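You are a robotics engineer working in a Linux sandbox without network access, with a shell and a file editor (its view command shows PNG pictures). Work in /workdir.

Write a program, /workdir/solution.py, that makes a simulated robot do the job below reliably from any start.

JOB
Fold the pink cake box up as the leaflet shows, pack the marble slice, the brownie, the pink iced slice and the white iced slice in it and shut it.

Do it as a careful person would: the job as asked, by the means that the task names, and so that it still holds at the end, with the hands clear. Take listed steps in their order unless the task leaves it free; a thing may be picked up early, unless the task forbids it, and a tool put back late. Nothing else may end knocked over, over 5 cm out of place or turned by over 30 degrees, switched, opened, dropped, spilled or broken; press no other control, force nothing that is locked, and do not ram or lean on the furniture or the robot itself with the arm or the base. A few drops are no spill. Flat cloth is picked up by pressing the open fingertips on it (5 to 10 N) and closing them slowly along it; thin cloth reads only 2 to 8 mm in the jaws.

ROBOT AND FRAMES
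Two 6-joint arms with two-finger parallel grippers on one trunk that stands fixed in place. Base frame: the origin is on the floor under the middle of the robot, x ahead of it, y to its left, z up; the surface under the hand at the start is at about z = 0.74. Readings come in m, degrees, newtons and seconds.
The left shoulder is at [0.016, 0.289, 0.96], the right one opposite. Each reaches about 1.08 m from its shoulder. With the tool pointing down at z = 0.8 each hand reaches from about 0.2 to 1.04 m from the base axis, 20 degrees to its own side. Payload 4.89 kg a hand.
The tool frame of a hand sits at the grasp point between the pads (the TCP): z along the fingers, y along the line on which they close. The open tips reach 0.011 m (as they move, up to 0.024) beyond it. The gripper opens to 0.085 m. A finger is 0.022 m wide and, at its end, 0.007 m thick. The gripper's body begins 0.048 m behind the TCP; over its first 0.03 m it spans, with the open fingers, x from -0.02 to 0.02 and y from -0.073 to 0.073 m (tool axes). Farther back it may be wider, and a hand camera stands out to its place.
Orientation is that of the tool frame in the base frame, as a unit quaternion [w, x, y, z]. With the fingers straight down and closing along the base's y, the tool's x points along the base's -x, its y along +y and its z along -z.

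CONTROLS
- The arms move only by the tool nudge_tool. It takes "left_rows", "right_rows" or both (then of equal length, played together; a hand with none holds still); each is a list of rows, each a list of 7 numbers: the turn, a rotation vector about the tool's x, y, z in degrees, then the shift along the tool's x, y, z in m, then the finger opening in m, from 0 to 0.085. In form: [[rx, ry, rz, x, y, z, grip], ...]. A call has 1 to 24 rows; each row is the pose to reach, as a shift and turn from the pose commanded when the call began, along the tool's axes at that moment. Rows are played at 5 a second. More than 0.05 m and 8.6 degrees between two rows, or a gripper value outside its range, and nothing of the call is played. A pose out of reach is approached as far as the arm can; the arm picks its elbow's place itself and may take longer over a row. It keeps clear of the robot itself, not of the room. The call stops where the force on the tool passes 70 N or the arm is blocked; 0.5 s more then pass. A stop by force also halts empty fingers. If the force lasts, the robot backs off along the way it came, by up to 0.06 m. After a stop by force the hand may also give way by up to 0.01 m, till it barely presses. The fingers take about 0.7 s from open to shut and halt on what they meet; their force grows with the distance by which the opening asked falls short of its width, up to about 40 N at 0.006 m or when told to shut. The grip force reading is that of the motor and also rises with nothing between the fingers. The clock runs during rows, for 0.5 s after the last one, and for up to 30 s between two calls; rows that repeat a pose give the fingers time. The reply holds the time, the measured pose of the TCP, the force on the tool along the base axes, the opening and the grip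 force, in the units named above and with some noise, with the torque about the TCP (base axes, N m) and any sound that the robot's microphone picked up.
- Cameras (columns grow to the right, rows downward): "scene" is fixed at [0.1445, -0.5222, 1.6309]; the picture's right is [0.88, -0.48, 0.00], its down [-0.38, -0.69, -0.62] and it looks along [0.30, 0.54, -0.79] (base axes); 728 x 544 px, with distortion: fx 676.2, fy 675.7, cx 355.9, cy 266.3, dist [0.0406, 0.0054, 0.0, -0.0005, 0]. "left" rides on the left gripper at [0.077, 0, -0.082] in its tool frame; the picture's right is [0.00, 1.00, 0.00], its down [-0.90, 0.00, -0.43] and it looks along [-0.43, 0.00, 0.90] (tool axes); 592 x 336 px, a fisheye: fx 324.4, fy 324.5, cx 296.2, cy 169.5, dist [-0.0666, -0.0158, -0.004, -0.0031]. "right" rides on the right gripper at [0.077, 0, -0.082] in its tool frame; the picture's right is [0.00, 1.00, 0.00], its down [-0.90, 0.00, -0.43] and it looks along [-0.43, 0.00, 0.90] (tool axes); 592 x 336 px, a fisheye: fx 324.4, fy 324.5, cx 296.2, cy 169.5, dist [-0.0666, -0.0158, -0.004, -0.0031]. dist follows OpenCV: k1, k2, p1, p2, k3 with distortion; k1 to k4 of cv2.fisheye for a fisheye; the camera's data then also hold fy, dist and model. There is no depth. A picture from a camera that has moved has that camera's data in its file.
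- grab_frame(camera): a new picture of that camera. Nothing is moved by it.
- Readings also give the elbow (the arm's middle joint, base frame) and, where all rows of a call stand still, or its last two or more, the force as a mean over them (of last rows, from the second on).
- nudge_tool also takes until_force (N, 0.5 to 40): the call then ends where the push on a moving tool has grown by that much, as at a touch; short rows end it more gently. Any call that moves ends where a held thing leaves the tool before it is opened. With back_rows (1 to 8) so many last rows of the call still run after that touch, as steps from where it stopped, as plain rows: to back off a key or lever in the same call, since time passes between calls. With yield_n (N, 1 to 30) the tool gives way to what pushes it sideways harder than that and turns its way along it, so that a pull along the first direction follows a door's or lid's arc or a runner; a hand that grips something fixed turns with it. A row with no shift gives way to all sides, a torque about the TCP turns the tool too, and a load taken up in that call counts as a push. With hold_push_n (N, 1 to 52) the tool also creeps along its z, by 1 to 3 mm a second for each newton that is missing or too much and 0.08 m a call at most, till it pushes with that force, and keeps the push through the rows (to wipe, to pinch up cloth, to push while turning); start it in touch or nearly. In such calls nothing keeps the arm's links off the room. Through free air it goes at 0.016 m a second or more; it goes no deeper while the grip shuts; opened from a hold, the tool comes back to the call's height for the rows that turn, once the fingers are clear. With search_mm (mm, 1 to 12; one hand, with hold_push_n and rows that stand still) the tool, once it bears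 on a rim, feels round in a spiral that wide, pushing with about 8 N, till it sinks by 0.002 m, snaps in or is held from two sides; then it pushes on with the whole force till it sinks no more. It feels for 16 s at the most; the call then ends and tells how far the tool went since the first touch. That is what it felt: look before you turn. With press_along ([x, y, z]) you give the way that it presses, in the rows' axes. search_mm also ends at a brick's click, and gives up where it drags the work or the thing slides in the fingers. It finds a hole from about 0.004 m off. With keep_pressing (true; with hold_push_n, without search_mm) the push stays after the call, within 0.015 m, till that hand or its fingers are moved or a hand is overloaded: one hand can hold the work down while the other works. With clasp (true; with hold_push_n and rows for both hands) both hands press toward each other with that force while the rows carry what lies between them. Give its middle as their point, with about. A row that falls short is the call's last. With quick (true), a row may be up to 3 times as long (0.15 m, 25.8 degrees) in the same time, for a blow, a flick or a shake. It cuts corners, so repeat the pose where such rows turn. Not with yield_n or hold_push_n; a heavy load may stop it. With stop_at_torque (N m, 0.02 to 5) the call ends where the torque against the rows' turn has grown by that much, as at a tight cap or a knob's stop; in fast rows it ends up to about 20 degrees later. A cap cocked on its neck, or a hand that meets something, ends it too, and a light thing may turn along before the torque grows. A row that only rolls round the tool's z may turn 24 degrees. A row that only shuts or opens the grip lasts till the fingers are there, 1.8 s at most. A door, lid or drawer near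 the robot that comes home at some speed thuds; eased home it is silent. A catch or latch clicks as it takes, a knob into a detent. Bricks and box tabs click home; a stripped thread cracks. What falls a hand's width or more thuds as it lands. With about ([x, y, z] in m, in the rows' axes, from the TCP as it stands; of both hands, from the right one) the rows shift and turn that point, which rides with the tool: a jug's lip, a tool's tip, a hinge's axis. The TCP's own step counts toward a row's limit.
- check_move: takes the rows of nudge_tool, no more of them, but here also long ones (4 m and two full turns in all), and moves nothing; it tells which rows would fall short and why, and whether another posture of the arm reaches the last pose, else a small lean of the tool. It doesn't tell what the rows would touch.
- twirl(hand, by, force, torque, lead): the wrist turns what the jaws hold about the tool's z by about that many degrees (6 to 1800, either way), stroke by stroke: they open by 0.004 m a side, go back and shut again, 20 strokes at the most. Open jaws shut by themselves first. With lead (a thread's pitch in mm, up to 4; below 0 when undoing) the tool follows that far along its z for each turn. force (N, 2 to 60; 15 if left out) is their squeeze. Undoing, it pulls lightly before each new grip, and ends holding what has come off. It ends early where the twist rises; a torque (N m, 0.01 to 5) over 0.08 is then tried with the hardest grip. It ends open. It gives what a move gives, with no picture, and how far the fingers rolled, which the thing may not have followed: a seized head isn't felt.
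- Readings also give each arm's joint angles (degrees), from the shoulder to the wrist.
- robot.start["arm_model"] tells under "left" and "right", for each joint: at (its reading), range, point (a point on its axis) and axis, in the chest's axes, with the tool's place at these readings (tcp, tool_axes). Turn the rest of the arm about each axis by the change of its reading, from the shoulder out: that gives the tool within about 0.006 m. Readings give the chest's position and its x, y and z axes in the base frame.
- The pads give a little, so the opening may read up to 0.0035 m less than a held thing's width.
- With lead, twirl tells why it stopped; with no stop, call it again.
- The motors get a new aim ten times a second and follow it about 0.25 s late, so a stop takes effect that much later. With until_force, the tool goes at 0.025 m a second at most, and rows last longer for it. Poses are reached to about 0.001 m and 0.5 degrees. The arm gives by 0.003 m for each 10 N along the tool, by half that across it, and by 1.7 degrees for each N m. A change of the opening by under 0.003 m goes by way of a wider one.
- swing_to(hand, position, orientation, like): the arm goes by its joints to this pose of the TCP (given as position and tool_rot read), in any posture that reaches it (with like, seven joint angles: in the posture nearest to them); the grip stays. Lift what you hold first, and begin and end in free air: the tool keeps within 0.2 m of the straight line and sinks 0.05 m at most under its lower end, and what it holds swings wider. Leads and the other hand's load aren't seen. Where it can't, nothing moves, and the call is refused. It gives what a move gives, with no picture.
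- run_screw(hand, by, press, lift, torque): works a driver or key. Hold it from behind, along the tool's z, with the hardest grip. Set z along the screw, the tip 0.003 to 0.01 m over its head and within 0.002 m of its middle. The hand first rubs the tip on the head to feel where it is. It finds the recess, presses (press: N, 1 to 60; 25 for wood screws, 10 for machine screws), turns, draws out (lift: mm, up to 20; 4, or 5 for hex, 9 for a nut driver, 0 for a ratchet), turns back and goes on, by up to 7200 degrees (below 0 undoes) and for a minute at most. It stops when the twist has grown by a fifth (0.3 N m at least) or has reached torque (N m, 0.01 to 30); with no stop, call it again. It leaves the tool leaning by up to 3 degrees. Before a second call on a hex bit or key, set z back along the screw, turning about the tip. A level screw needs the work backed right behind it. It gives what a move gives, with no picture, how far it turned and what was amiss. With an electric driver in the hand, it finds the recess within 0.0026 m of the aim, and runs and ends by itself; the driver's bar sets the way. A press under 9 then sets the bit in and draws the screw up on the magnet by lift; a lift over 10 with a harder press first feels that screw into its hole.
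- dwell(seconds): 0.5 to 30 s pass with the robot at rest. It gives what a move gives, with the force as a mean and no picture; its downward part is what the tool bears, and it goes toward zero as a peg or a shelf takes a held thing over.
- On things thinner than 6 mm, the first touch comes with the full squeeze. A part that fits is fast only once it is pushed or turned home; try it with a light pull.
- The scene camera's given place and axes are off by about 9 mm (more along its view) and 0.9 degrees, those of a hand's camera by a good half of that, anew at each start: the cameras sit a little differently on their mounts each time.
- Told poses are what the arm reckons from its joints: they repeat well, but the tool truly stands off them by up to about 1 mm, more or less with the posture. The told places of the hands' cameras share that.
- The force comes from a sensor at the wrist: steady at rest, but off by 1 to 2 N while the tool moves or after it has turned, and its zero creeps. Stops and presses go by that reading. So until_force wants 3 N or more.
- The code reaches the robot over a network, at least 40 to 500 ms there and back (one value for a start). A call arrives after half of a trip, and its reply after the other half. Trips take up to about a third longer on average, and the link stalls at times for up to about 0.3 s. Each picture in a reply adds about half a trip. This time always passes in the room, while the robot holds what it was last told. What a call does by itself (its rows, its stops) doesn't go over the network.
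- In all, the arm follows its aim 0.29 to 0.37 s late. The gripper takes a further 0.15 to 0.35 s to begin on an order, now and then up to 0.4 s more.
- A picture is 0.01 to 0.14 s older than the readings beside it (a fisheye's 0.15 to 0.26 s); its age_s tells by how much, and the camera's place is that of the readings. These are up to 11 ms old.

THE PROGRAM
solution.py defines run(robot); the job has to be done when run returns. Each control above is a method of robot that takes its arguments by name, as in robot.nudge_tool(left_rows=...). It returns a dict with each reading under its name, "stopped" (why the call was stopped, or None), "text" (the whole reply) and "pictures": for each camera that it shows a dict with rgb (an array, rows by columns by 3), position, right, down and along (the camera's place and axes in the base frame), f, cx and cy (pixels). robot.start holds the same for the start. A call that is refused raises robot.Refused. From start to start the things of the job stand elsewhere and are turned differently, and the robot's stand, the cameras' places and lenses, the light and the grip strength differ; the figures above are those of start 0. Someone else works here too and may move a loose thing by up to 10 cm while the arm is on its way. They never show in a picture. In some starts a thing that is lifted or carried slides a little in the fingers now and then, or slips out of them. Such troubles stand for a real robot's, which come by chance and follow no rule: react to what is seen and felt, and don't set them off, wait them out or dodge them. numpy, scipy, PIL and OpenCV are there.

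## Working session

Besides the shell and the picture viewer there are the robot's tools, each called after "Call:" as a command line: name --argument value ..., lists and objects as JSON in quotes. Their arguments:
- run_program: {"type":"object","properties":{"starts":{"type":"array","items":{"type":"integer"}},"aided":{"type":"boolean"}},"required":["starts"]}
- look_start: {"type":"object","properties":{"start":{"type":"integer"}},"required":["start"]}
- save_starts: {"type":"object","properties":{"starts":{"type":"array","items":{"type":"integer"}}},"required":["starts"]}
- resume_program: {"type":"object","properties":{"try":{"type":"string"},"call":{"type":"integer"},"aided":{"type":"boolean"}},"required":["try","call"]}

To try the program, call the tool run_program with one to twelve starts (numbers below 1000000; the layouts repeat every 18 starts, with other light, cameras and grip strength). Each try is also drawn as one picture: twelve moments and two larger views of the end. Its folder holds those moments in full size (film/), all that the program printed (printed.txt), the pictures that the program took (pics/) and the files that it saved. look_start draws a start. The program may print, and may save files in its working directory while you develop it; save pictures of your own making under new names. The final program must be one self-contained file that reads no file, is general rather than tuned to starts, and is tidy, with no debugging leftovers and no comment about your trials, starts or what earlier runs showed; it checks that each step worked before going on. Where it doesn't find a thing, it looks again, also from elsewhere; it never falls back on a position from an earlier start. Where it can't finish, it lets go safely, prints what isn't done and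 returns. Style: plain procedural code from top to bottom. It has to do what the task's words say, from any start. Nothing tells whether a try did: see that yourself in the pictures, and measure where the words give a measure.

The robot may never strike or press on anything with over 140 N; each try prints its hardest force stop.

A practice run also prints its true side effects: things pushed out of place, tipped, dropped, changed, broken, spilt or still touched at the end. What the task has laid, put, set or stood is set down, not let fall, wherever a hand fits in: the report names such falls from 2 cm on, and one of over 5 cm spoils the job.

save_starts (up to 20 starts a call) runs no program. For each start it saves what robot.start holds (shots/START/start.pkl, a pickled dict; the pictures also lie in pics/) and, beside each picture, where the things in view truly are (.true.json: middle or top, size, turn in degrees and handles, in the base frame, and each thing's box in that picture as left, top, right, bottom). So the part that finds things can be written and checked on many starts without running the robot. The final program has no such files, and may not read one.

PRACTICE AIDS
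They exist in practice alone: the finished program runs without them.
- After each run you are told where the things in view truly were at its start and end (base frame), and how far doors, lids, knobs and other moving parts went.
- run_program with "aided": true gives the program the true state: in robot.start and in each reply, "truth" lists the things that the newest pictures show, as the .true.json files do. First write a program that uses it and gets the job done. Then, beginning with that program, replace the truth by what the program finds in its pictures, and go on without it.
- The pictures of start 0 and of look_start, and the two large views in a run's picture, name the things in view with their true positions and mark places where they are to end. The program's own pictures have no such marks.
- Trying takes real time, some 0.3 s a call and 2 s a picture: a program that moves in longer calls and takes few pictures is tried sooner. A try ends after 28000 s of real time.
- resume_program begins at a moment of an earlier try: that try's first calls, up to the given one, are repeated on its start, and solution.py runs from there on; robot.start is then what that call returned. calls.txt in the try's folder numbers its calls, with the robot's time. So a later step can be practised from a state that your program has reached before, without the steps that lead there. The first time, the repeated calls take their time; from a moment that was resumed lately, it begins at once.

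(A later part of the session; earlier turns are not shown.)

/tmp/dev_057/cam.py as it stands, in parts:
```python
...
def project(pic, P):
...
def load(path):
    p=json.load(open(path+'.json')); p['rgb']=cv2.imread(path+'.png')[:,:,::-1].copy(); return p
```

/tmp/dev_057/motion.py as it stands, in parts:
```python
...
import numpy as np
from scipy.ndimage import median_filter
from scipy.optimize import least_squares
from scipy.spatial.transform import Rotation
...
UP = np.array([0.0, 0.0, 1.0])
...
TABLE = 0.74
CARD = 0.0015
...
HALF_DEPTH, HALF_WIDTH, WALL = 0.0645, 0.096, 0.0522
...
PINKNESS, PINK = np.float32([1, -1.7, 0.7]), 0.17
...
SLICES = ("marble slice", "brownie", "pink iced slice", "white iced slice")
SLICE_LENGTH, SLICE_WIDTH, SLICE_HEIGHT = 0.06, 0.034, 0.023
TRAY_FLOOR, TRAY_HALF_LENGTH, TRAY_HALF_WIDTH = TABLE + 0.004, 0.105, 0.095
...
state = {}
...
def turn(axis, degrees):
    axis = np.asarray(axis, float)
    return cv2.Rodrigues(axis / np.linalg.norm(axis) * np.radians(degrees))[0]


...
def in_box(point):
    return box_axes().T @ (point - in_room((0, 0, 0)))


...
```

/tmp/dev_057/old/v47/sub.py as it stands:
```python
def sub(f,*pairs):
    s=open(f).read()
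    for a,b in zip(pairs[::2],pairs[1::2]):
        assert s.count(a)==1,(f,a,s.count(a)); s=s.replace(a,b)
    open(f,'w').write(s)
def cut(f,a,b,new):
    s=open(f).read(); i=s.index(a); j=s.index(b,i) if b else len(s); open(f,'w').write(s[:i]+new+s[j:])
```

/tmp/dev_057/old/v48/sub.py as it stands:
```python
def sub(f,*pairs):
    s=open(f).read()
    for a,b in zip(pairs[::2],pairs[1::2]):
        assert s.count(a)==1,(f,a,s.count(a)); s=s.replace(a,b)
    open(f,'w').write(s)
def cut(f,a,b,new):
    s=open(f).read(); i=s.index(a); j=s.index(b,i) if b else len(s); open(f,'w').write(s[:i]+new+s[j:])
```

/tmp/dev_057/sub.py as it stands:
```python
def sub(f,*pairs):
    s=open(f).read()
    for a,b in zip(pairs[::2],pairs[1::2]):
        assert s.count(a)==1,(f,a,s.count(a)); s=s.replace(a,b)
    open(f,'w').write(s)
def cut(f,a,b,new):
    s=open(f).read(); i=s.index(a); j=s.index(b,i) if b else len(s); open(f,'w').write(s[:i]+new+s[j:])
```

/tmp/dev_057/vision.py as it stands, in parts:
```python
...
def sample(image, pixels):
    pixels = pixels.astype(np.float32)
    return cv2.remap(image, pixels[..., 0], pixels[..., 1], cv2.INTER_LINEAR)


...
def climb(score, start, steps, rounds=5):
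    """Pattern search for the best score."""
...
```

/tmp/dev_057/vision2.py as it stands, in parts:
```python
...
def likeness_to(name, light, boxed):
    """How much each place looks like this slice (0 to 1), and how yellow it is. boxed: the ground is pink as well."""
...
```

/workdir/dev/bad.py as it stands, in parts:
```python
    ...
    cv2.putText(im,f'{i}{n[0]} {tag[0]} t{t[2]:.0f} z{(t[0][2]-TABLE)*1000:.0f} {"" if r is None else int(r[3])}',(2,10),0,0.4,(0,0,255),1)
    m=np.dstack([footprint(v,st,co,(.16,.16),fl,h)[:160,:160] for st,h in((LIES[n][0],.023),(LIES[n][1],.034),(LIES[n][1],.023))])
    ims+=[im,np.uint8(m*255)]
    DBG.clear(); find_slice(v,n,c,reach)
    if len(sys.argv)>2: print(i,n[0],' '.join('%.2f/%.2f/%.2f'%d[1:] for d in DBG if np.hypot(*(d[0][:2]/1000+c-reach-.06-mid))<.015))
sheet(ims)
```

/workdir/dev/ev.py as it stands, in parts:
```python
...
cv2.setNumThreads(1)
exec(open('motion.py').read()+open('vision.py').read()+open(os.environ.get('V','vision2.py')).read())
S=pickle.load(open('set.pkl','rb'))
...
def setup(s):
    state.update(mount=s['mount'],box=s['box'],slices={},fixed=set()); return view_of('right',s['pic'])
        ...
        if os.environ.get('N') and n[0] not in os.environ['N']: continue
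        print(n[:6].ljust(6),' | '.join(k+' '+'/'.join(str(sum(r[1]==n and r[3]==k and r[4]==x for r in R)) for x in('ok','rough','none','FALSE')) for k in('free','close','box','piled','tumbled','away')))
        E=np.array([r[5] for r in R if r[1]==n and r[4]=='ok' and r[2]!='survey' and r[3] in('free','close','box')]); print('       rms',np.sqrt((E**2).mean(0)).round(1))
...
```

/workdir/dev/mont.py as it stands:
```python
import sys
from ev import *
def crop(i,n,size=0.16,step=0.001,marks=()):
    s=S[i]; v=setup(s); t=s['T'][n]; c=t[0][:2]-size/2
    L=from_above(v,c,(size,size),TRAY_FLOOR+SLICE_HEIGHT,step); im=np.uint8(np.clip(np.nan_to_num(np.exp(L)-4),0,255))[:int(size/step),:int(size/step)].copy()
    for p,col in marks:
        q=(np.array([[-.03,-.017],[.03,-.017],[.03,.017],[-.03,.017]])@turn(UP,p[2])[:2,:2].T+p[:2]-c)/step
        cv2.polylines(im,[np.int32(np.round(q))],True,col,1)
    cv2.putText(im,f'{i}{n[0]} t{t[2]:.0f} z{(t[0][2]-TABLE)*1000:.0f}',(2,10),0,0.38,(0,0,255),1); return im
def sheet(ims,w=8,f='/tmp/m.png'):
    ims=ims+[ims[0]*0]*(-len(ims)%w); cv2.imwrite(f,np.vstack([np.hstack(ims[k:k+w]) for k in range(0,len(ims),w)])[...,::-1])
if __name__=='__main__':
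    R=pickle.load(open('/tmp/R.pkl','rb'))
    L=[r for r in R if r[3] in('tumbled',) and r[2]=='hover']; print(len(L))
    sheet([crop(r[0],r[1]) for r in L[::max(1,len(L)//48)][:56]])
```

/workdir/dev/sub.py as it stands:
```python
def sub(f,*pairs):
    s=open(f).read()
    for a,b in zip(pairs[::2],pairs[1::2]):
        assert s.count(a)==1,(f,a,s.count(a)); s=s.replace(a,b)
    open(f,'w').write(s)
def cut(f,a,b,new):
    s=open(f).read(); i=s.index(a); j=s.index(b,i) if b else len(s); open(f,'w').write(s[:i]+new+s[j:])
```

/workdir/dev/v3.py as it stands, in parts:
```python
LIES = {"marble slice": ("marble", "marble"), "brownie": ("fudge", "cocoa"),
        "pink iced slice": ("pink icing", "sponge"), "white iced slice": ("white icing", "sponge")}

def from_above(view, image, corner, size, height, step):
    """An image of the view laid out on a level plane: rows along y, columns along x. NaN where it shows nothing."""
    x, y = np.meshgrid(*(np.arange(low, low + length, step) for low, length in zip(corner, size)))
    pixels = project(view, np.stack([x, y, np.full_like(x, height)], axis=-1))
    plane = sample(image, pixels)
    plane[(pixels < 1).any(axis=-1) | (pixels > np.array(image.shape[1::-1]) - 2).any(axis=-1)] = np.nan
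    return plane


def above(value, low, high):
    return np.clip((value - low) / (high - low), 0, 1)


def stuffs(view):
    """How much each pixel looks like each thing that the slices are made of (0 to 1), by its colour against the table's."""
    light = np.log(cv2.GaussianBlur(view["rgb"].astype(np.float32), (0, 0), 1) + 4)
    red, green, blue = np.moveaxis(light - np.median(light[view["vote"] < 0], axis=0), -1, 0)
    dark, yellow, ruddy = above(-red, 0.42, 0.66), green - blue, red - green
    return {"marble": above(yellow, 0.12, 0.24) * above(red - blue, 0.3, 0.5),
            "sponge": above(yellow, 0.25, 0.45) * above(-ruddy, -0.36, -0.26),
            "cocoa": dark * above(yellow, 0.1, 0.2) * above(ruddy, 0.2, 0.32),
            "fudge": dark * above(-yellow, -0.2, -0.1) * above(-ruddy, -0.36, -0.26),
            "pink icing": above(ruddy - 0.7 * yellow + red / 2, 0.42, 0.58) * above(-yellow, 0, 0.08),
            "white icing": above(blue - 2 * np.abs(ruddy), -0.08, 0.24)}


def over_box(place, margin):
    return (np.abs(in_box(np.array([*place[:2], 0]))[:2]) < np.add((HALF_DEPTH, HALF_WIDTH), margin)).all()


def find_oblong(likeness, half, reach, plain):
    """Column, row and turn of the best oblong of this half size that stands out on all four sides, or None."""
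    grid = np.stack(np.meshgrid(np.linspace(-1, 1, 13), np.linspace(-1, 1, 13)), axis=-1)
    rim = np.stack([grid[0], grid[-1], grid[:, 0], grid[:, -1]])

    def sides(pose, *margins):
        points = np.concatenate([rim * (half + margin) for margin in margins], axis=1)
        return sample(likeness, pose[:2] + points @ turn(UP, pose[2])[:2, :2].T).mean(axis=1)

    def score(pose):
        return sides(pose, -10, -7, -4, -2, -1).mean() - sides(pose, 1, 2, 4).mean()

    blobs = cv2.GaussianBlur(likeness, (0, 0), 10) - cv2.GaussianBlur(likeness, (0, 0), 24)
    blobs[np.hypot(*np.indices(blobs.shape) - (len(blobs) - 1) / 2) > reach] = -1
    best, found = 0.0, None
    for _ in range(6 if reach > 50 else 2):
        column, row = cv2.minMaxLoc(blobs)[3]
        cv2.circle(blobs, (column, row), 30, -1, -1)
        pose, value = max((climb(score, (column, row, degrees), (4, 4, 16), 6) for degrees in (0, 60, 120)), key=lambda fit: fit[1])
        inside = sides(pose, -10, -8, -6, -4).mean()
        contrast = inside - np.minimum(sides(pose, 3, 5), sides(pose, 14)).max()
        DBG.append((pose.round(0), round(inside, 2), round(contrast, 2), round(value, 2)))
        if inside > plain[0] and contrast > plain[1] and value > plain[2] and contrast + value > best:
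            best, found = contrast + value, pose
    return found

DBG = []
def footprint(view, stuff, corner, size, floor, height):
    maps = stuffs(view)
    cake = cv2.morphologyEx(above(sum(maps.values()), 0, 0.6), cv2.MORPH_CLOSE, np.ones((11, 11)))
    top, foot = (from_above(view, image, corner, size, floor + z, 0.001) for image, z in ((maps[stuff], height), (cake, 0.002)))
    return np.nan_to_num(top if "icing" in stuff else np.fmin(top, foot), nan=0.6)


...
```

View /tmp/m.png

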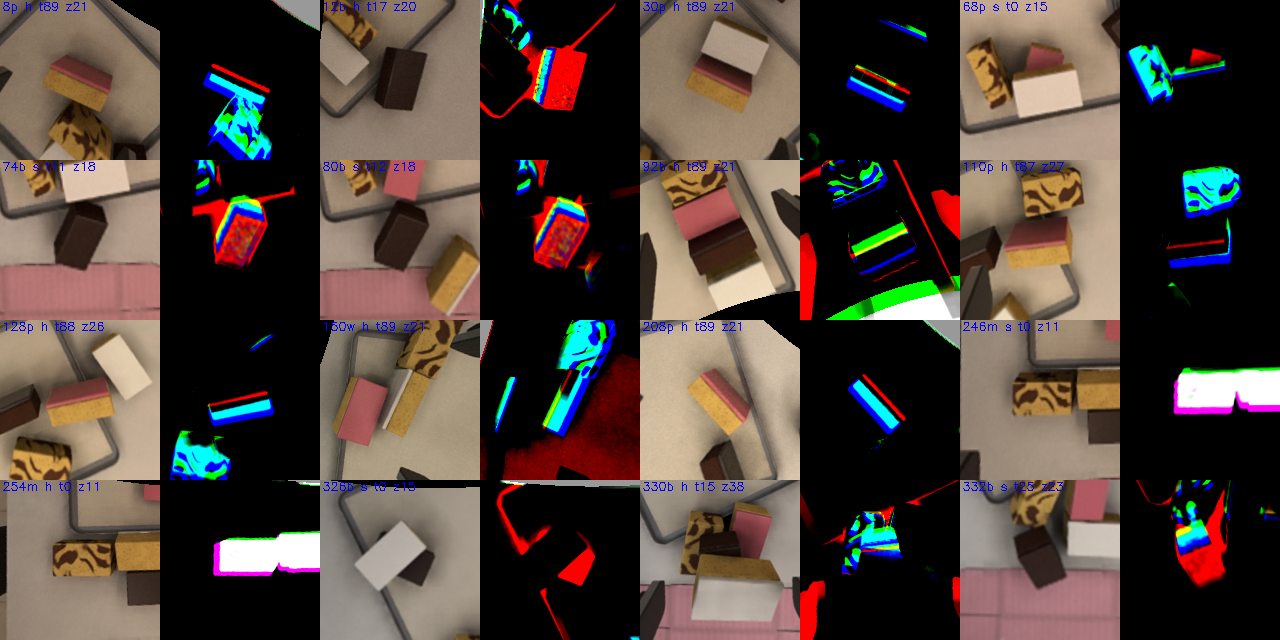

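```bash
cd /workdir/dev; python3 - <<'E'
from sub import *
s=open('v3.py').read()
a=s.index('def stuffs'); b=s.index('def over_box')
s=s[:a]+'''def likeness_to(name, view):
    """How much each pixel looks (0 to 1) like the slice's top, like its crumb, and like any part of it."""
    light = np.log(cv2.GaussianBlur(view["rgb"].astype(np.float32), (0, 0), 1) + 4)
    red, green, blue = np.moveaxis(light - np.median(light[view["vote"] < 0], axis=0), -1, 0)
    dark, yellow, ruddy = above(-red, 0.42, 0.66), green - blue, red - green
    marble, cocoa = above(yellow, 0.12, 0.24) * above(red - blue, 0.3, 0.5), above(red - blue, 0.42, 0.58)
    sponge, anything = above(yellow, 0.25, 0.45) * above(-ruddy, -0.36, -0.26), np.ones_like(red)
    return {"marble slice": (marble, marble, marble),
            "brownie": (dark * (1 - cocoa) * above(-ruddy, -0.4, -0.3), dark * cocoa * above(yellow, 0.1, 0.2), dark),
            "pink iced slice": (above(ruddy - 0.7 * yellow + red / 2, 0.42, 0.58) * above(-yellow, 0, 0.08), sponge, anything),
            "white iced slice": (above(blue - 2 * np.abs(ruddy), -0.08, 0.24), sponge, anything)}[name]


'''+s[b:]
a=s.index('def footprint')
s=s[:a]+'''def footprint(view, top, whole, corner, size, floor, height):
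    planes = [from_above(view, image, corner, size, floor + z, 0.001) for image, z in ((top, height), (whole, 0.004))]
    return np.nan_to_num(np.minimum(*planes), nan=0.6)


def find_slice(view, name, near, reach):
    """Place and turn (x, y, degrees of its length) of a slice that lies within reach of near, or None."""
    corner, floor = np.asarray(near[:2]) - reach - 0.06, TABLE + CARD if over_box(near, 0) else TRAY_FLOOR
    icing, crumb, whole = likeness_to(name, view)
    for lie, (top, width, height) in enumerate(((icing, SLICE_WIDTH, SLICE_HEIGHT), (crumb, 0.02, SLICE_WIDTH), (crumb, SLICE_WIDTH, SLICE_HEIGHT))):
        likeness = footprint(view, top, whole, corner, [2 * reach + 0.12] * 2, floor, height)
        likeness = cv2.morphologyEx(likeness, cv2.MORPH_OPEN, cv2.getStructuringElement(cv2.MORPH_ELLIPSE, (11, 11)))
        pose = find_oblong(likeness, np.array([SLICE_LENGTH, width]) * 500, reach * 1000, (0.5, 0.25, 0.25) if "white" in name and not lie else (0.8, 0.5, 0.5))
        if pose is not None:
            return np.array([*corner + pose[:2] / 1000, pose[2], lie])
'''
s=s[s.index('def from_above')-2:]
open('v3.py','w').write(s)
sub('bad.py',"m=np.dstack([footprint(v,st,co,(.16,.16),fl,h)[:160,:160] for st,h in((LIES[n][0],.023),(LIES[n][1],.034),(LIES[n][1],.023))])","K=likeness_to(n,v); m=np.dstack([footprint(v,st,K[2],co,(.16,.16),fl,h)[:160,:160] for st,h in((K[0],.023),(K[1],.034),(K[1],.023))])")
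E
V=v3.py K=2 python3 ev.py; V=v3.py python3 bad.py "res=='FALSE' and n!='m'" 1
```

```text
marble free 22/0/0/1 | close 18/0/1/1 | box 14/3/0/0 | piled 13/0/3/1 | tumbled 44/7/2/4 | away 22/4/89/21
       rms [1.  1.9 0.9]
browni free 23/0/2/0 | close 15/0/0/0 | box 13/0/1/0 | piled 7/0/4/0 | tumbled 54/6/5/0 | away 25/2/113/0
       rms [0.9 1.5 0.8]
pink i free 40/0/2/0 | close 8/0/0/0 | box 10/0/0/0 | piled 9/0/3/3 | tumbled 45/8/0/5 | away 23/4/89/21
       rms [1.  1.3 0.6]
white  free 39/0/0/0 | close 19/0/1/0 | box 5/0/0/0 | piled 26/0/1/0 | tumbled 27/8/0/4 | away 27/8/90/15
       rms [1.2 1.1 0.6]
141 s
48
26 w 0.65/0.54/0.37 0.81/0.81/0.64 0.81/0.81/0.64
78 p 1.00/1.00/0.73
118 w 0.99/0.99/0.72 1.00/1.00/0.75
140 p 1.00/1.00/0.87 1.00/1.00/0.87
158 w 0.00/0.00/0.00 0.81/0.81/0.50
166 p 1.00/1.00/0.88 1.00/1.00/0.88 1.00/1.00/0.88
202 w 0.97/0.59/0.51
208 w 1.00/1.00/0.82 0.78/0.78/0.50
214 w 1.00/1.00/0.82 1.00/1.00/0.82
232 w 1.00/0.92/0.59 0.98/0.54/0.64
244 p 1.00/0.97/0.59 1.00/0.93/0.57
304 p 0.96/0.81/0.69
330 w 0.77/0.47/0.44
370 p 1.00/1.00/0.89 1.00/1.00/0.89
376 p 1.00/1.00/0.90 1.00/1.00/0.90
484 w 0.00/0.00/0.00 0.89/0.79/0.62 0.89/0.79/0.62
```

View /tmp/m.png

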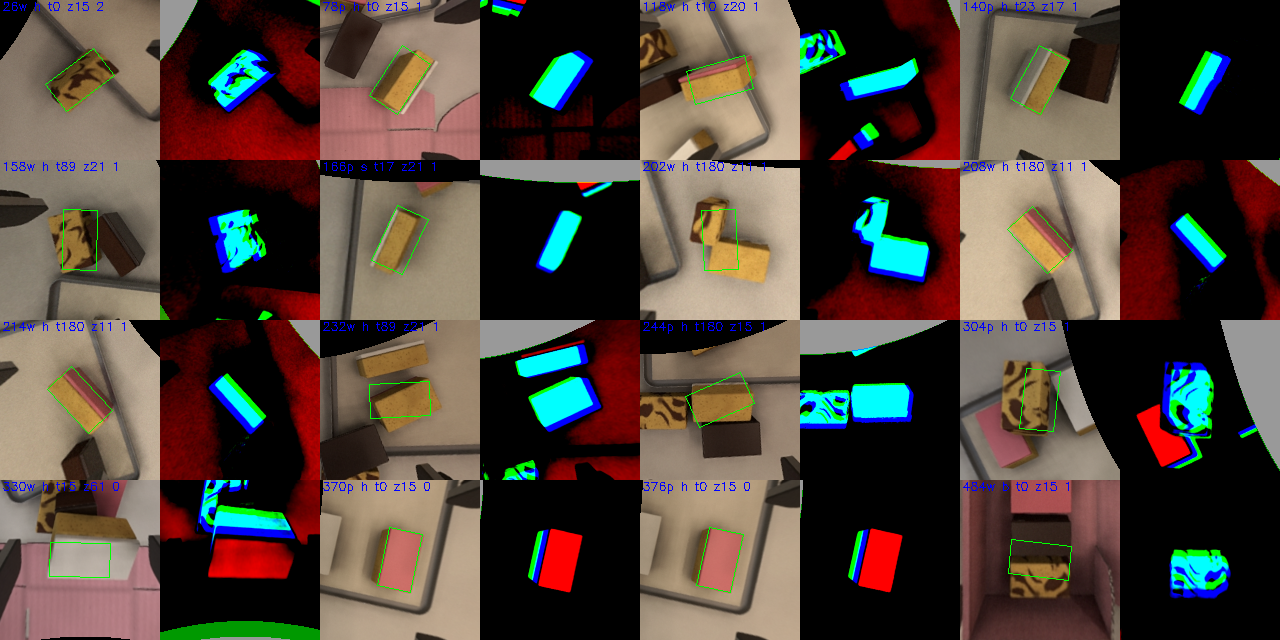

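```bash
cd /workdir/dev; python3 - <<'E'
from sub import *
sub('v3.py','above(yellow, 0.25, 0.45) * above(-ruddy, -0.36, -0.26)','above(yellow, 0.25, 0.45) * above(-ruddy, -0.3, -0.22)',
'(11, 11)))','(13, 13)))','DBG.append((pose.round(0),','DBG.append((pose,')
E
cat > dump.py <<'E'
from ev import *
R=pickle.load(open('R0.pkl','rb')); KIND={(r[0],r[1]):r[3] for r in R}
def job2(i):
    s=S[i]; v=setup(s); out=[]; rng=np.random.default_rng(i)
    for n,t in s['T'].items():
        tool_xy=v['position'][:2]-0.077*v['down'][:2]/-np.linalg.norm(v['down'][:2])
        if s['tag']=='survey': c,reach=tool_xy+(0,0.02),0.14
        else:
            c,reach=t[0][:2]+rng.normal(size=2)*0.008,0.04
            if np.hypot(*(t[0][:2]-tool_xy))>0.1: c=tool_xy+rng.normal(size=2)*0.005
        corner, floor = np.asarray(c[:2]) - reach - 0.06, TABLE + CARD if over_box(c, 0) else TRAY_FLOOR
        icing, crumb, whole = likeness_to(n, v); C=[]
        for lie, (top, width, height) in enumerate(((icing, SLICE_WIDTH, SLICE_HEIGHT), (crumb, 0.02, SLICE_WIDTH), (crumb, SLICE_WIDTH, SLICE_HEIGHT))):
            likeness = footprint(v, top, whole, corner, [2 * reach + 0.12] * 2, floor, height)
            likeness = cv2.morphologyEx(likeness, cv2.MORPH_OPEN, cv2.getStructuringElement(cv2.MORPH_ELLIPSE, (13, 13)))
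            DBG.clear(); find_oblong(likeness, np.array([SLICE_LENGTH, width]) * 500, reach * 1000,(0,0,0))
            C+=[(lie,np.array([*corner+d[0][:2]/1000,d[0][2]]),*d[1:]) for d in DBG]
        out.append((i,n,s['tag'],KIND[i,n],C,c,reach))
    return out
if __name__=='__main__': pickle.dump(sum(Pool(2).map(job2,range(len(S)),8),[]),open('/tmp/C.pkl','wb'))
E
time V=v3.py python3 dump.py
cat > rule.py <<'E'
from ev import *
C=pickle.load(open('/tmp/C.pkl','rb'))
def lie_of(t): return 0 if t[2]<30 else 1 if t[2]<135 else 2
if __name__=='__main__':
  for n in SLICES:
    for L in range(3):
        row=''
        for look in range(3):
            X=[]
            for i,m,tag,kind,c,_,_ in C:
                t=S[i]['T'][m]
                if m!=n or kind in('away','piled') or lie_of(t)!=L: continue
                near=[x[2:] for x in c if x[0]==look and np.hypot(*(x[1][:2]-t[0][:2]))<0.022]
                X.append(max(near,key=lambda x:x[2]) if near else (0,0,0))
            if X: X=np.array(X); row+=' | '+' '.join('/'.join('%d'%(100*q) for q in np.percentile(X[:,k],(3,20,80,97))) for k in (0,2))
        print(n[:5],L,len(X),row)
    for look in range(3):
        X=np.array([x[2:] for i,m,tag,kind,c,_,_ in C for x in c if m==n and x[0]==look and all(np.hypot(*(x[1][:2]-t[0][:2]))>0.035 or (k!=n and lie_of(t)==0) for k,t in S[i]['T'].items()) and x[3]>.2]+[(0,0,0)])
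        print('   false',look,' '.join('%d/%d/%d'%tuple(100*x) for x in X[np.argsort(-X[:,2])][[0,2,4,8,16] if len(X)>16 else slice(5)]))
E
V=v3.py python3 rule.py
```

```text
Still running in the background as job /tmp/bash_jobs.1000/e08b6f2a4118 (pid 10695).
```

```bash
cat /tmp/bash_jobs.1000/e08b6f2a4118/stdout /tmp/bash_jobs.1000/e08b6f2a4118/stderr
```

```text
marbl 0 185  | 85/94/100/100 64/75/88/91 | 79/87/100/100 50/57/68/76 | 85/94/100/100 64/75/88/91
marbl 1 59  | 64/77/89/99 43/53/66/76 | 61/93/100/100 40/60/82/87 | 64/77/89/99 43/53/66/76
marbl 2 5  | 100/100/100/100 79/79/86/86 | 78/84/95/98 52/53/58/58 | 100/100/100/100 79/79/86/86
   false 0 95/95/83 95/95/83 40/25/30 0/0/0
   false 1 85/85/57 85/85/57 28/28/18 0/0/0
   false 2 95/95/83 95/95/83 40/25/30 0/0/0
brown 0 177  | 64/99/100/100 47/70/89/93 | 0/0/0/0 0/0/0/0 | 0/0/0/2 0/0/0/1
brown 1 81  | 0/0/37/63 0/0/28/42 | 61/88/100/100 44/68/81/86 | 41/51/70/87 31/40/52/67
brown 2 6  | 0/0/0/7 0/0/0/5 | 85/85/87/88 54/56/57/58 | 95/98/100/100 75/77/83/84
   false 0 99/23/50 98/20/46 93/25/44 67/50/43 33/33/28
   false 1 40/38/31 0/0/0
   false 2 27/27/18 0/0/0
pink  0 178  | 67/99/100/100 57/81/91/93 | 0/0/0/0 0/0/0/0 | 0/0/0/0 0/0/0/0
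pink  1 44  | 0/0/0/23 0/0/0/19 | 60/98/100/100 51/68/81/83 | 25/51/66/94 20/40/47/69
pink  2 18  | 0/0/0/0 0/0/0/0 | 99/100/100/100 56/57/66/71 | 100/100/100/100 75/76/86/87
   false 0 100/100/88 100/100/88 100/100/88 100/100/88 100/100/88
   false 1 82/82/61 79/73/56 75/73/52 79/74/50 66/66/47
   false 2 61/34/44 60/60/40 50/50/37 44/44/34 43/43/31
white 0 153  | 57/75/99/100 44/60/83/89 | 0/0/0/0 0/0/0/0 | 0/0/0/25 0/0/0/21
white 1 26  | 0/0/0/0 0/0/0/0 | 98/100/100/100 69/79/85/86 | 53/54/62/96 40/43/47/72
white 2 22  | 0/0/0/0 0/0/0/0 | 87/97/100/100 57/58/65/68 | 96/99/100/100 67/71/81/82
   false 0 99/87/66 76/50/43 66/25/34 52/40/30 43/28/23
   false 1 82/50/57 72/70/54 75/73/52 79/74/50 68/67/47
   false 2 56/55/40 60/60/40 56/56/37 44/44/34 41/41/31

real	10m17.759s
user	15m16.797s
sys	0m17.253s
```

```bash
cd /workdir/dev; cat > rule2.py <<'E'
from rule import *
R=[]
for i,n,tag,kind,c,near,reach in C:
    t=S[i]['T'][n]; ok=[x for x in c if x[2]>(0.85 if x[0] else 0.55) and x[3]>0.5*x[2] and x[4]>0.45]
    r=e=None; res='none'
    if ok:
        x=max(ok,key=lambda x:x[4]-0.0*(x[0]>0)); r=np.r_[x[1],x[0]]; e=np.r_[turn(UP,t[1])[:2,:2].T@(r[:2]-t[0][:2])*1000,(r[2]-t[1]+90)%180-90]
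        res='ok' if np.hypot(*e[:2])<(9 if tag=='survey' else 6) and (abs(e[2])<8 or t[2]>4) else 'rough' if np.hypot(*e[:2])<22 else 'FALSE'
        if res=='FALSE' and any(m!=n and lie_of(o)>0 and np.hypot(*(r[:2]-o[0][:2]))<0.025 for m,o in S[i]['T'].items()): res='other'
        if res in('ok','rough') and (x[0]>0)!=(lie_of(t)>0) and not(n[0]=='m' and lie_of(t)==2): res='lie'
    R.append((i,n,tag,kind,res,e,r,near,reach))
pickle.dump(R,open('/tmp/R.pkl','wb'))
for n in SLICES: print(n[:6].ljust(6),' | '.join(k+' '+'/'.join(str(sum(r[1]==n and r[3]==k and r[4]==x for r in R)) for x in('ok','rough','lie','none','other','FALSE')) for k in('free','close','box','piled','tumbled','away')))
E
V=v3.py python3 rule2.py;  V=v3.py python3 bad.py "res=='FALSE' or (res in ('none','lie') and kind in ('free','close','box'))"
```

```text
marble free 36/0/0/0/1/0 | close 33/0/0/0/2/0 | box 61/5/6/0/0/0 | piled 28/0/1/4/6/0 | tumbled 79/5/9/2/10/0 | away 45/4/4/155/39/4
browni free 41/1/0/0/0/0 | close 26/0/0/0/0/0 | box 56/0/0/0/0/0 | piled 16/0/0/5/0/0 | tumbled 116/10/2/12/0/0 | away 47/10/1/196/0/0
pink i free 71/0/0/0/0/0 | close 18/0/0/0/0/0 | box 36/0/0/0/0/0 | piled 22/0/0/10/0/0 | tumbled 100/4/1/7/3/0 | away 46/9/1/185/20/6
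white  free 59/0/0/2/0/0 | close 38/0/0/1/4/0 | box 18/0/0/0/0/0 | piled 38/0/0/1/11/0 | tumbled 50/12/0/3/13/1 | away 45/7/0/221/15/0
20
```

View /tmp/m.png

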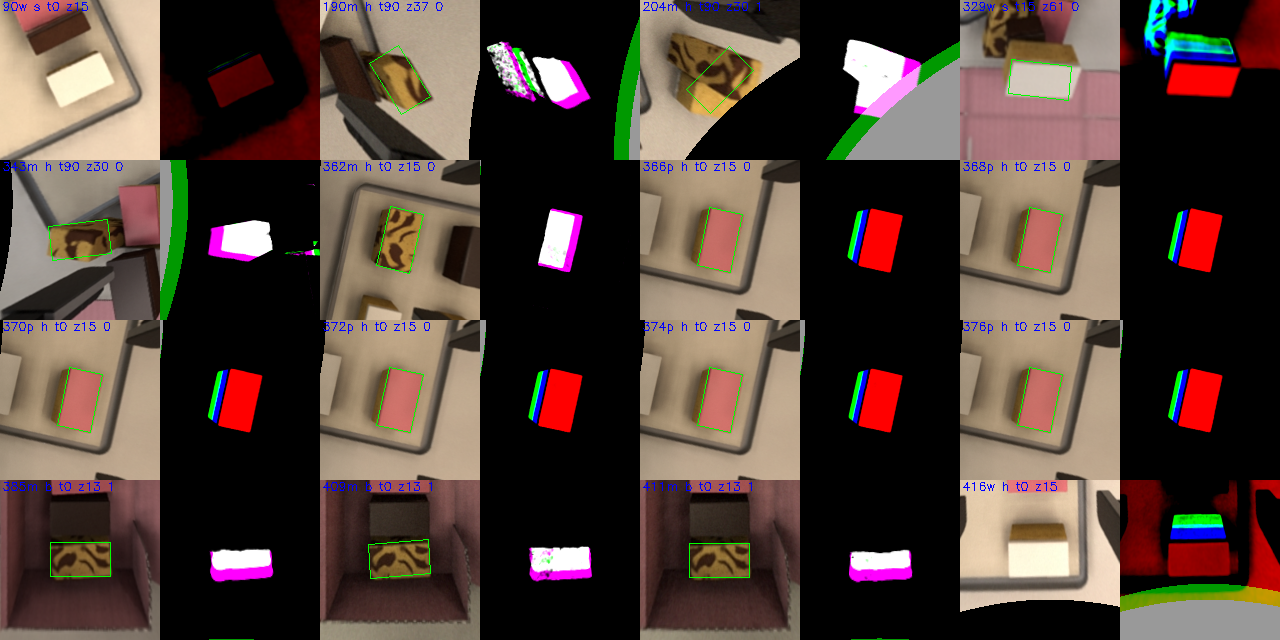

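```bash
cd /workdir/dev; mkdir -p old/v63; cp *.py old/v63/; cat > vision2.py <<'E'


def from_above(view, image, corner, size, height, step):
    """An image of the view, laid out on a level plane: rows along y, columns along x. NaN where it shows nothing."""
    x, y = np.meshgrid(*(np.arange(low, low + length, step) for low, length in zip(corner, size)))
    pixels = project(view, np.stack([x, y, np.full_like(x, height)], axis=-1))
    plane = sample(image, pixels)
    plane[(pixels < 1).any(axis=-1) | (pixels > np.array(image.shape[1::-1]) - 2).any(axis=-1)] = np.nan
    return plane


def above(value, low, high):
    return np.clip((value - low) / (high - low), 0, 1).astype(np.float32)


def likeness_to(name, view):
    """How much each pixel looks like the slice's top, like its crumb and like any part of it, judged against the table."""
    light = np.log(cv2.GaussianBlur(view["rgb"].astype(np.float32), (0, 0), 1) + 4)
    red, green, blue = np.moveaxis(light - np.median(light[view["vote"] < 0], axis=0), -1, 0)
    yellow, ruddy, brightest = green - blue, red - green, max(0.12, np.percentile(blue, 99.6))
    dark, brown = above(-red, 0.42, 0.66), above(red - blue, 0.42, 0.58)
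    marble = above(yellow, 0.12, 0.24) * above(red - blue, 0.3, 0.5)
    sponge = above(yellow, 0.25, 0.45) * above(-ruddy, -0.3, -0.22)
    baked, anything = np.minimum(marble + dark, 1), np.ones_like(red)
    return {"marble slice": (marble, marble, baked),
            "brownie": (dark * (1 - brown) * above(-ruddy, -0.4, -0.3), dark * brown * above(yellow, 0.1, 0.2), baked),
            "pink iced slice": (above(ruddy - 0.7 * yellow + red / 2, 0.42, 0.58) * above(-yellow, 0, 0.08), sponge, anything),
            "white iced slice": (above((blue - 2 * np.abs(ruddy)) / brightest, -0.2, 0.8), sponge, anything)}[name]


def oblongs(likeness, half, reach, least):
    """Oblongs of this half size that reach the least likeness and stand out on all four sides: score, column, row, turn."""
    grid = np.stack(np.meshgrid(np.linspace(-1, 1, 13), np.linspace(-1, 1, 13)), axis=-1)
    rim = np.stack([grid[0], grid[-1], grid[:, 0], grid[:, -1]])

    def sides(pose, *margins):
        points = np.concatenate([rim * (half + margin) for margin in margins], axis=1)
        return sample(likeness, pose[:2] + points @ turn(UP, pose[2])[:2, :2].T).mean(axis=1)

    def score(pose):
        return sides(pose, -10, -7, -4, -2, -1).mean() - sides(pose, 1, 2, 4).mean()

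    blobs = cv2.GaussianBlur(likeness, (0, 0), 10) - cv2.GaussianBlur(likeness, (0, 0), 24)
    blobs[np.hypot(*np.indices(blobs.shape) - (len(blobs) - 1) / 2) > reach] = -1
    for _ in range(6 if reach > 50 else 2):
        _, peak, _, spot = cv2.minMaxLoc(blobs)
        if peak < 0.1:
            return
        cv2.circle(blobs, spot, 30, -1, -1)
        pose, value = max((climb(score, (*spot, degrees), (4, 4, 16), 6) for degrees in (0, 60, 120)), key=lambda fit: fit[1])
        inside, outside = sides(pose, -10, -8, -6, -4).mean(), np.minimum(sides(pose, 3, 5), sides(pose, 14)).max()
        if value > 0.45 and inside > max(least, 2 * outside):
            yield value, *pose


def over_box(place, margin):
    return (np.abs(in_box(np.array([*place[:2], 0]))[:2]) < np.add((HALF_DEPTH, HALF_WIDTH), margin)).all()


def find_slice(view, name, near, reach):
    """A slice within reach of near: x, y, degrees of its length, and 1 if it lies on its side or top, else 0. Or None.
    Its footprint is what looks like it both at its top's height and at the ground's, which leaves out its flanks."""
    step, size, corner = 0.001, [2 * reach + 0.12] * 2, np.asarray(near[:2]) - reach - 0.06
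    floor = TABLE + CARD if over_box(near, 0) else TRAY_FLOOR
    top, crumb, whole = likeness_to(name, view)
    foot, fits = from_above(view, whole, corner, size, floor + 0.004, step), []
    for image, width, height, tumbled in ((top, SLICE_WIDTH, SLICE_HEIGHT, 0), (crumb, CRUMB_HEIGHT, SLICE_WIDTH, 1),
                                          (crumb, SLICE_WIDTH, SLICE_HEIGHT, 1)):
        likeness = np.nan_to_num(np.minimum(from_above(view, image, corner, size, floor + height, step), foot), nan=0.6)
        likeness = cv2.morphologyEx(likeness, cv2.MORPH_OPEN, cv2.getStructuringElement(cv2.MORPH_ELLIPSE, (13, 13)))
        for value, column, row, degrees in oblongs(likeness, np.array([SLICE_LENGTH, width]) / 2 / step, reach / step,
                                                   0.85 if tumbled else 0.55):
            fits.append((value - 0.03 * tumbled, corner[0] + column * step, corner[1] + row * step, degrees, tumbled))
    return np.array(max(fits)[1:]) if fits else None


def find_leaflet(view, y):
    """How far ahead the table is clear along this line: the x of the leaflet's foot, or None."""
    step, first = 0.002, state["box"][0] + 0.25
    light = np.log(from_above(view, view["rgb"].astype(np.float32), (first, y - 0.12), (0.3, 0.24), TABLE, step) + 4)
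    pink = cv2.dilate(np.nan_to_num(light @ PINKNESS), np.ones((5, 7))) > PINK
    lines = cv2.morphologyEx(np.nan_to_num(light[..., 1]), cv2.MORPH_BLACKHAT, np.ones((1, 9))) > 0.13
    share = cv2.dilate((lines & ~pink).astype(np.float32), np.ones((1, 5))).mean(axis=0)
    return first + step * (np.argmax(share > 0.25) + 2) if share.max() > 0.25 else None
E
python3 - <<'E'
from sub import *
sub('motion.py','SLICE_LENGTH, SLICE_WIDTH, SLICE_HEIGHT = 0.06, 0.034, 0.023','SLICE_LENGTH, SLICE_WIDTH, SLICE_HEIGHT, CRUMB_HEIGHT = 0.06, 0.034, 0.023, 0.02','from scipy.ndimage import median_filter\n','')
sub('ev.py',"        out.append((i,n","""        lie_of=lambda t: t[2]>30
        if res=='FALSE' and any(m!=n and lie_of(o) and np.hypot(*(r[:2]-o[0][:2]))<0.025 for m,o in s['T'].items()): res='other'
        if res in('ok','rough') and r[3]!=lie_of(t) and not(n[0]=='m' and t[2]>135): res='lie'
        out.append((i,n""","('ok','rough','none','FALSE')","('ok','rough','lie','none','other','FALSE')")
sub('bad.py',"K=likeness_to(n,v); m=np.dstack([footprint(v,st,K[2],co,(.16,.16),fl,h)[:160,:160]","K=likeness_to(n,v); m=np.dstack([np.nan_to_num(np.minimum(from_above(v,st,co,(.16,.16),fl+h,.001),from_above(v,K[2],co,(.16,.16),fl+.004,.001)))[:160,:160]","    DBG.clear(); find_slice(v,n,c,reach)\n","")
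E
python3 ev.py
```

```text
marble free 36/0/0/0/1/0 | close 35/0/0/0/0/0 | box 69/3/0/0/0/0 | piled 31/1/1/1/5/0 | tumbled 65/5/18/0/16/1 | away 41/7/5/152/39/7
       rms [1.2 2.  1.1]
browni free 38/1/0/3/0/0 | close 26/0/0/0/0/0 | box 56/0/0/0/0/0 | piled 16/0/0/5/0/0 | tumbled 116/11/2/11/0/0 | away 48/11/1/194/0/0
       rms [1.1 1.4 0.8]
pink i free 71/0/0/0/0/0 | close 18/0/0/0/0/0 | box 36/0/0/0/0/0 | piled 22/0/0/10/0/0 | tumbled 101/4/1/7/2/0 | away 46/9/1/186/19/6
       rms [0.9 1.2 0.8]
white  free 60/0/0/1/0/0 | close 39/0/0/1/3/0 | box 18/0/0/0/0/0 | piled 41/1/0/1/7/0 | tumbled 54/12/0/2/10/1 | away 53/10/0/211/13/1
       rms [1.1 1.2 0.7]
428 s
```

```bash
cd /workdir/dev; python3 bad.py "(res in ('none','lie') and kind in ('free','close','box')) or (n=='m' and res=='lie' and kind=='tumbled' and i%2==0) or (n=='w' and res=='FALSE')"
```

```text
16
```

View /tmp/m.png

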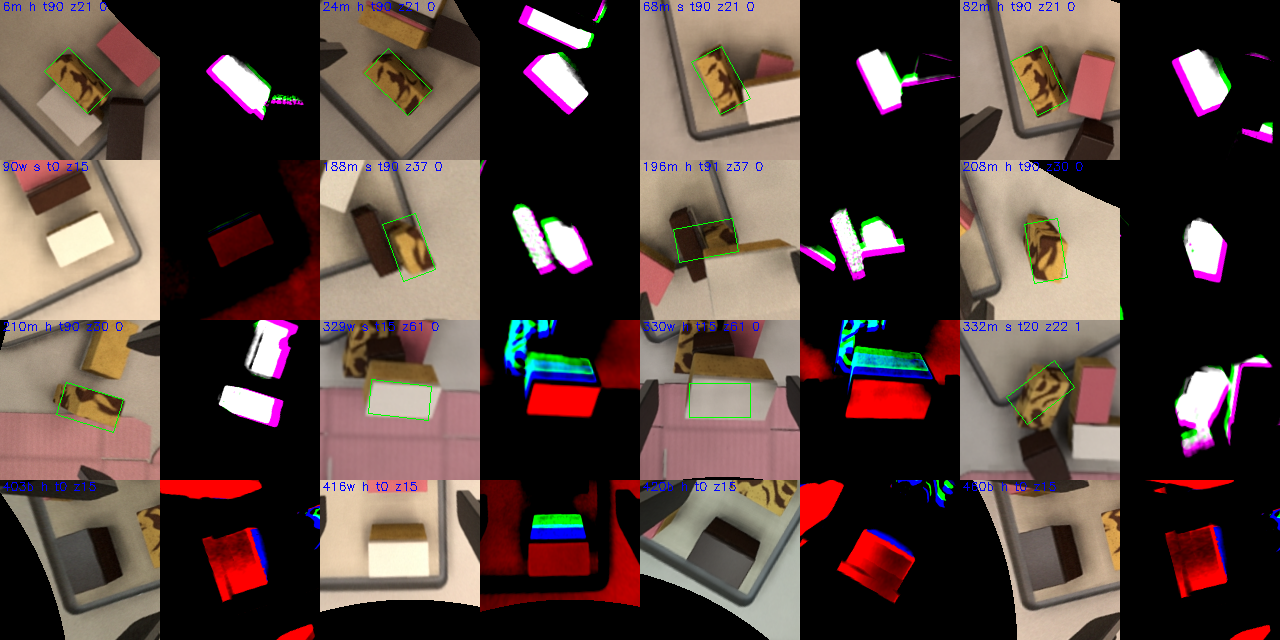

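```bash
cd /workdir/dev; python3 - <<'E'
from sub import *
sub('vision2.py','(blue - 2 * np.abs(ruddy))','(blue - 2 * np.maximum(ruddy, 0))','    baked, anything = np.minimum(marble + dark, 1), np.ones_like(red)\n','    anything = np.ones_like(red)\n','(marble, marble, baked)','(marble, marble, marble)','above(yellow, 0.1, 0.2), baked)','above(yellow, 0.1, 0.2), dark)')
E
N=wb python3 ev.py; cat mockrun.py | head -60; sed -n 1,200p mock.py | wc -l
```

```text
browni free 38/1/0/3/0/0 | close 26/0/0/0/0/0 | box 56/0/0/0/0/0 | piled 16/0/0/5/0/0 | tumbled 115/11/2/12/0/0 | away 48/9/1/196/0/0
       rms [1.1 1.4 0.8]
white  free 61/0/0/0/0/0 | close 40/0/0/0/3/0 | box 18/0/0/0/0/0 | piled 43/0/0/1/6/0 | tumbled 55/12/0/2/9/1 | away 54/11/0/209/13/1
       rms [1.1 1.2 0.8]
171 s
import sys, mock, numpy as np
for s in map(int,sys.argv[1:]) if len(sys.argv)>1 else range(18):
    G={}; exec(open('/workdir/solution.py').read(),G); r=mock.Mock(s); G['MOCK']=True; st=G['state']; T=r.things
    b=T['pink cake box']; first=[1]
    import pickle,os
    f=f'/workdir/runs/037_start{s}/survey.pkl'
    if os.path.exists(f): T.update(pickle.load(open(f,'rb'))[2])
    foot={2:0.852,7:0.872,9:0.87}.get(s,b['centre'][0]+0.39)
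    T.setdefault('box leaflet',{'centre':[foot+0.0965,b['centre'][1]+0.03,0.87],'yaw':-90})
    def match(views,unsure=(),turns=(0,)):
        if first: st['box']=np.array([*b['centre'][:2],b['yaw']+90]); first.clear()
        st['bend'].update(unsure or {}); return True
    def fs(view,name,near,reach):
        if reach<0.035: return np.array([*near[:2],0])
        t=T.get(name) or {'centre':[b['centre'][0]+0.05,b['centre'][1]-0.33],'yaw':20}
        return np.array([*t['centre'][:2],t['yaw']+90])
    G.update(picture=lambda h:None,match_box=match,fit_box=lambda *a:9999,find_slice=fs,find_leaflet=lambda v,y:T['box leaflet']['centre'][0]-0.0965,holds_slice=lambda:True)
    rf=G['roll_front']; G['roll_front']=lambda:(rf(),st.update(heard='click click'),True)[-1]
    G['run'](r); print(s,'t=%.0f calls=%d'%(r.t,r.calls),st['box'].round(3),r.report({'arms':int(os.environ.get('A',15)),'self':20,'table':15,'stand':20,'joint':5,'elbow':int(os.environ.get('E',30)),'sing':15,'leaflet':15,'reach':-1,'box':5}).replace('[fold_front/latch_front: arms 12 (link-10.005/knob)] [latch_front/press_down: arms 12 (link-10.005/knob)]','').replace('[shut_box/shut_lid: arms 11 (link-1-0.005/link10.005)]',''),flush=True)
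121
```

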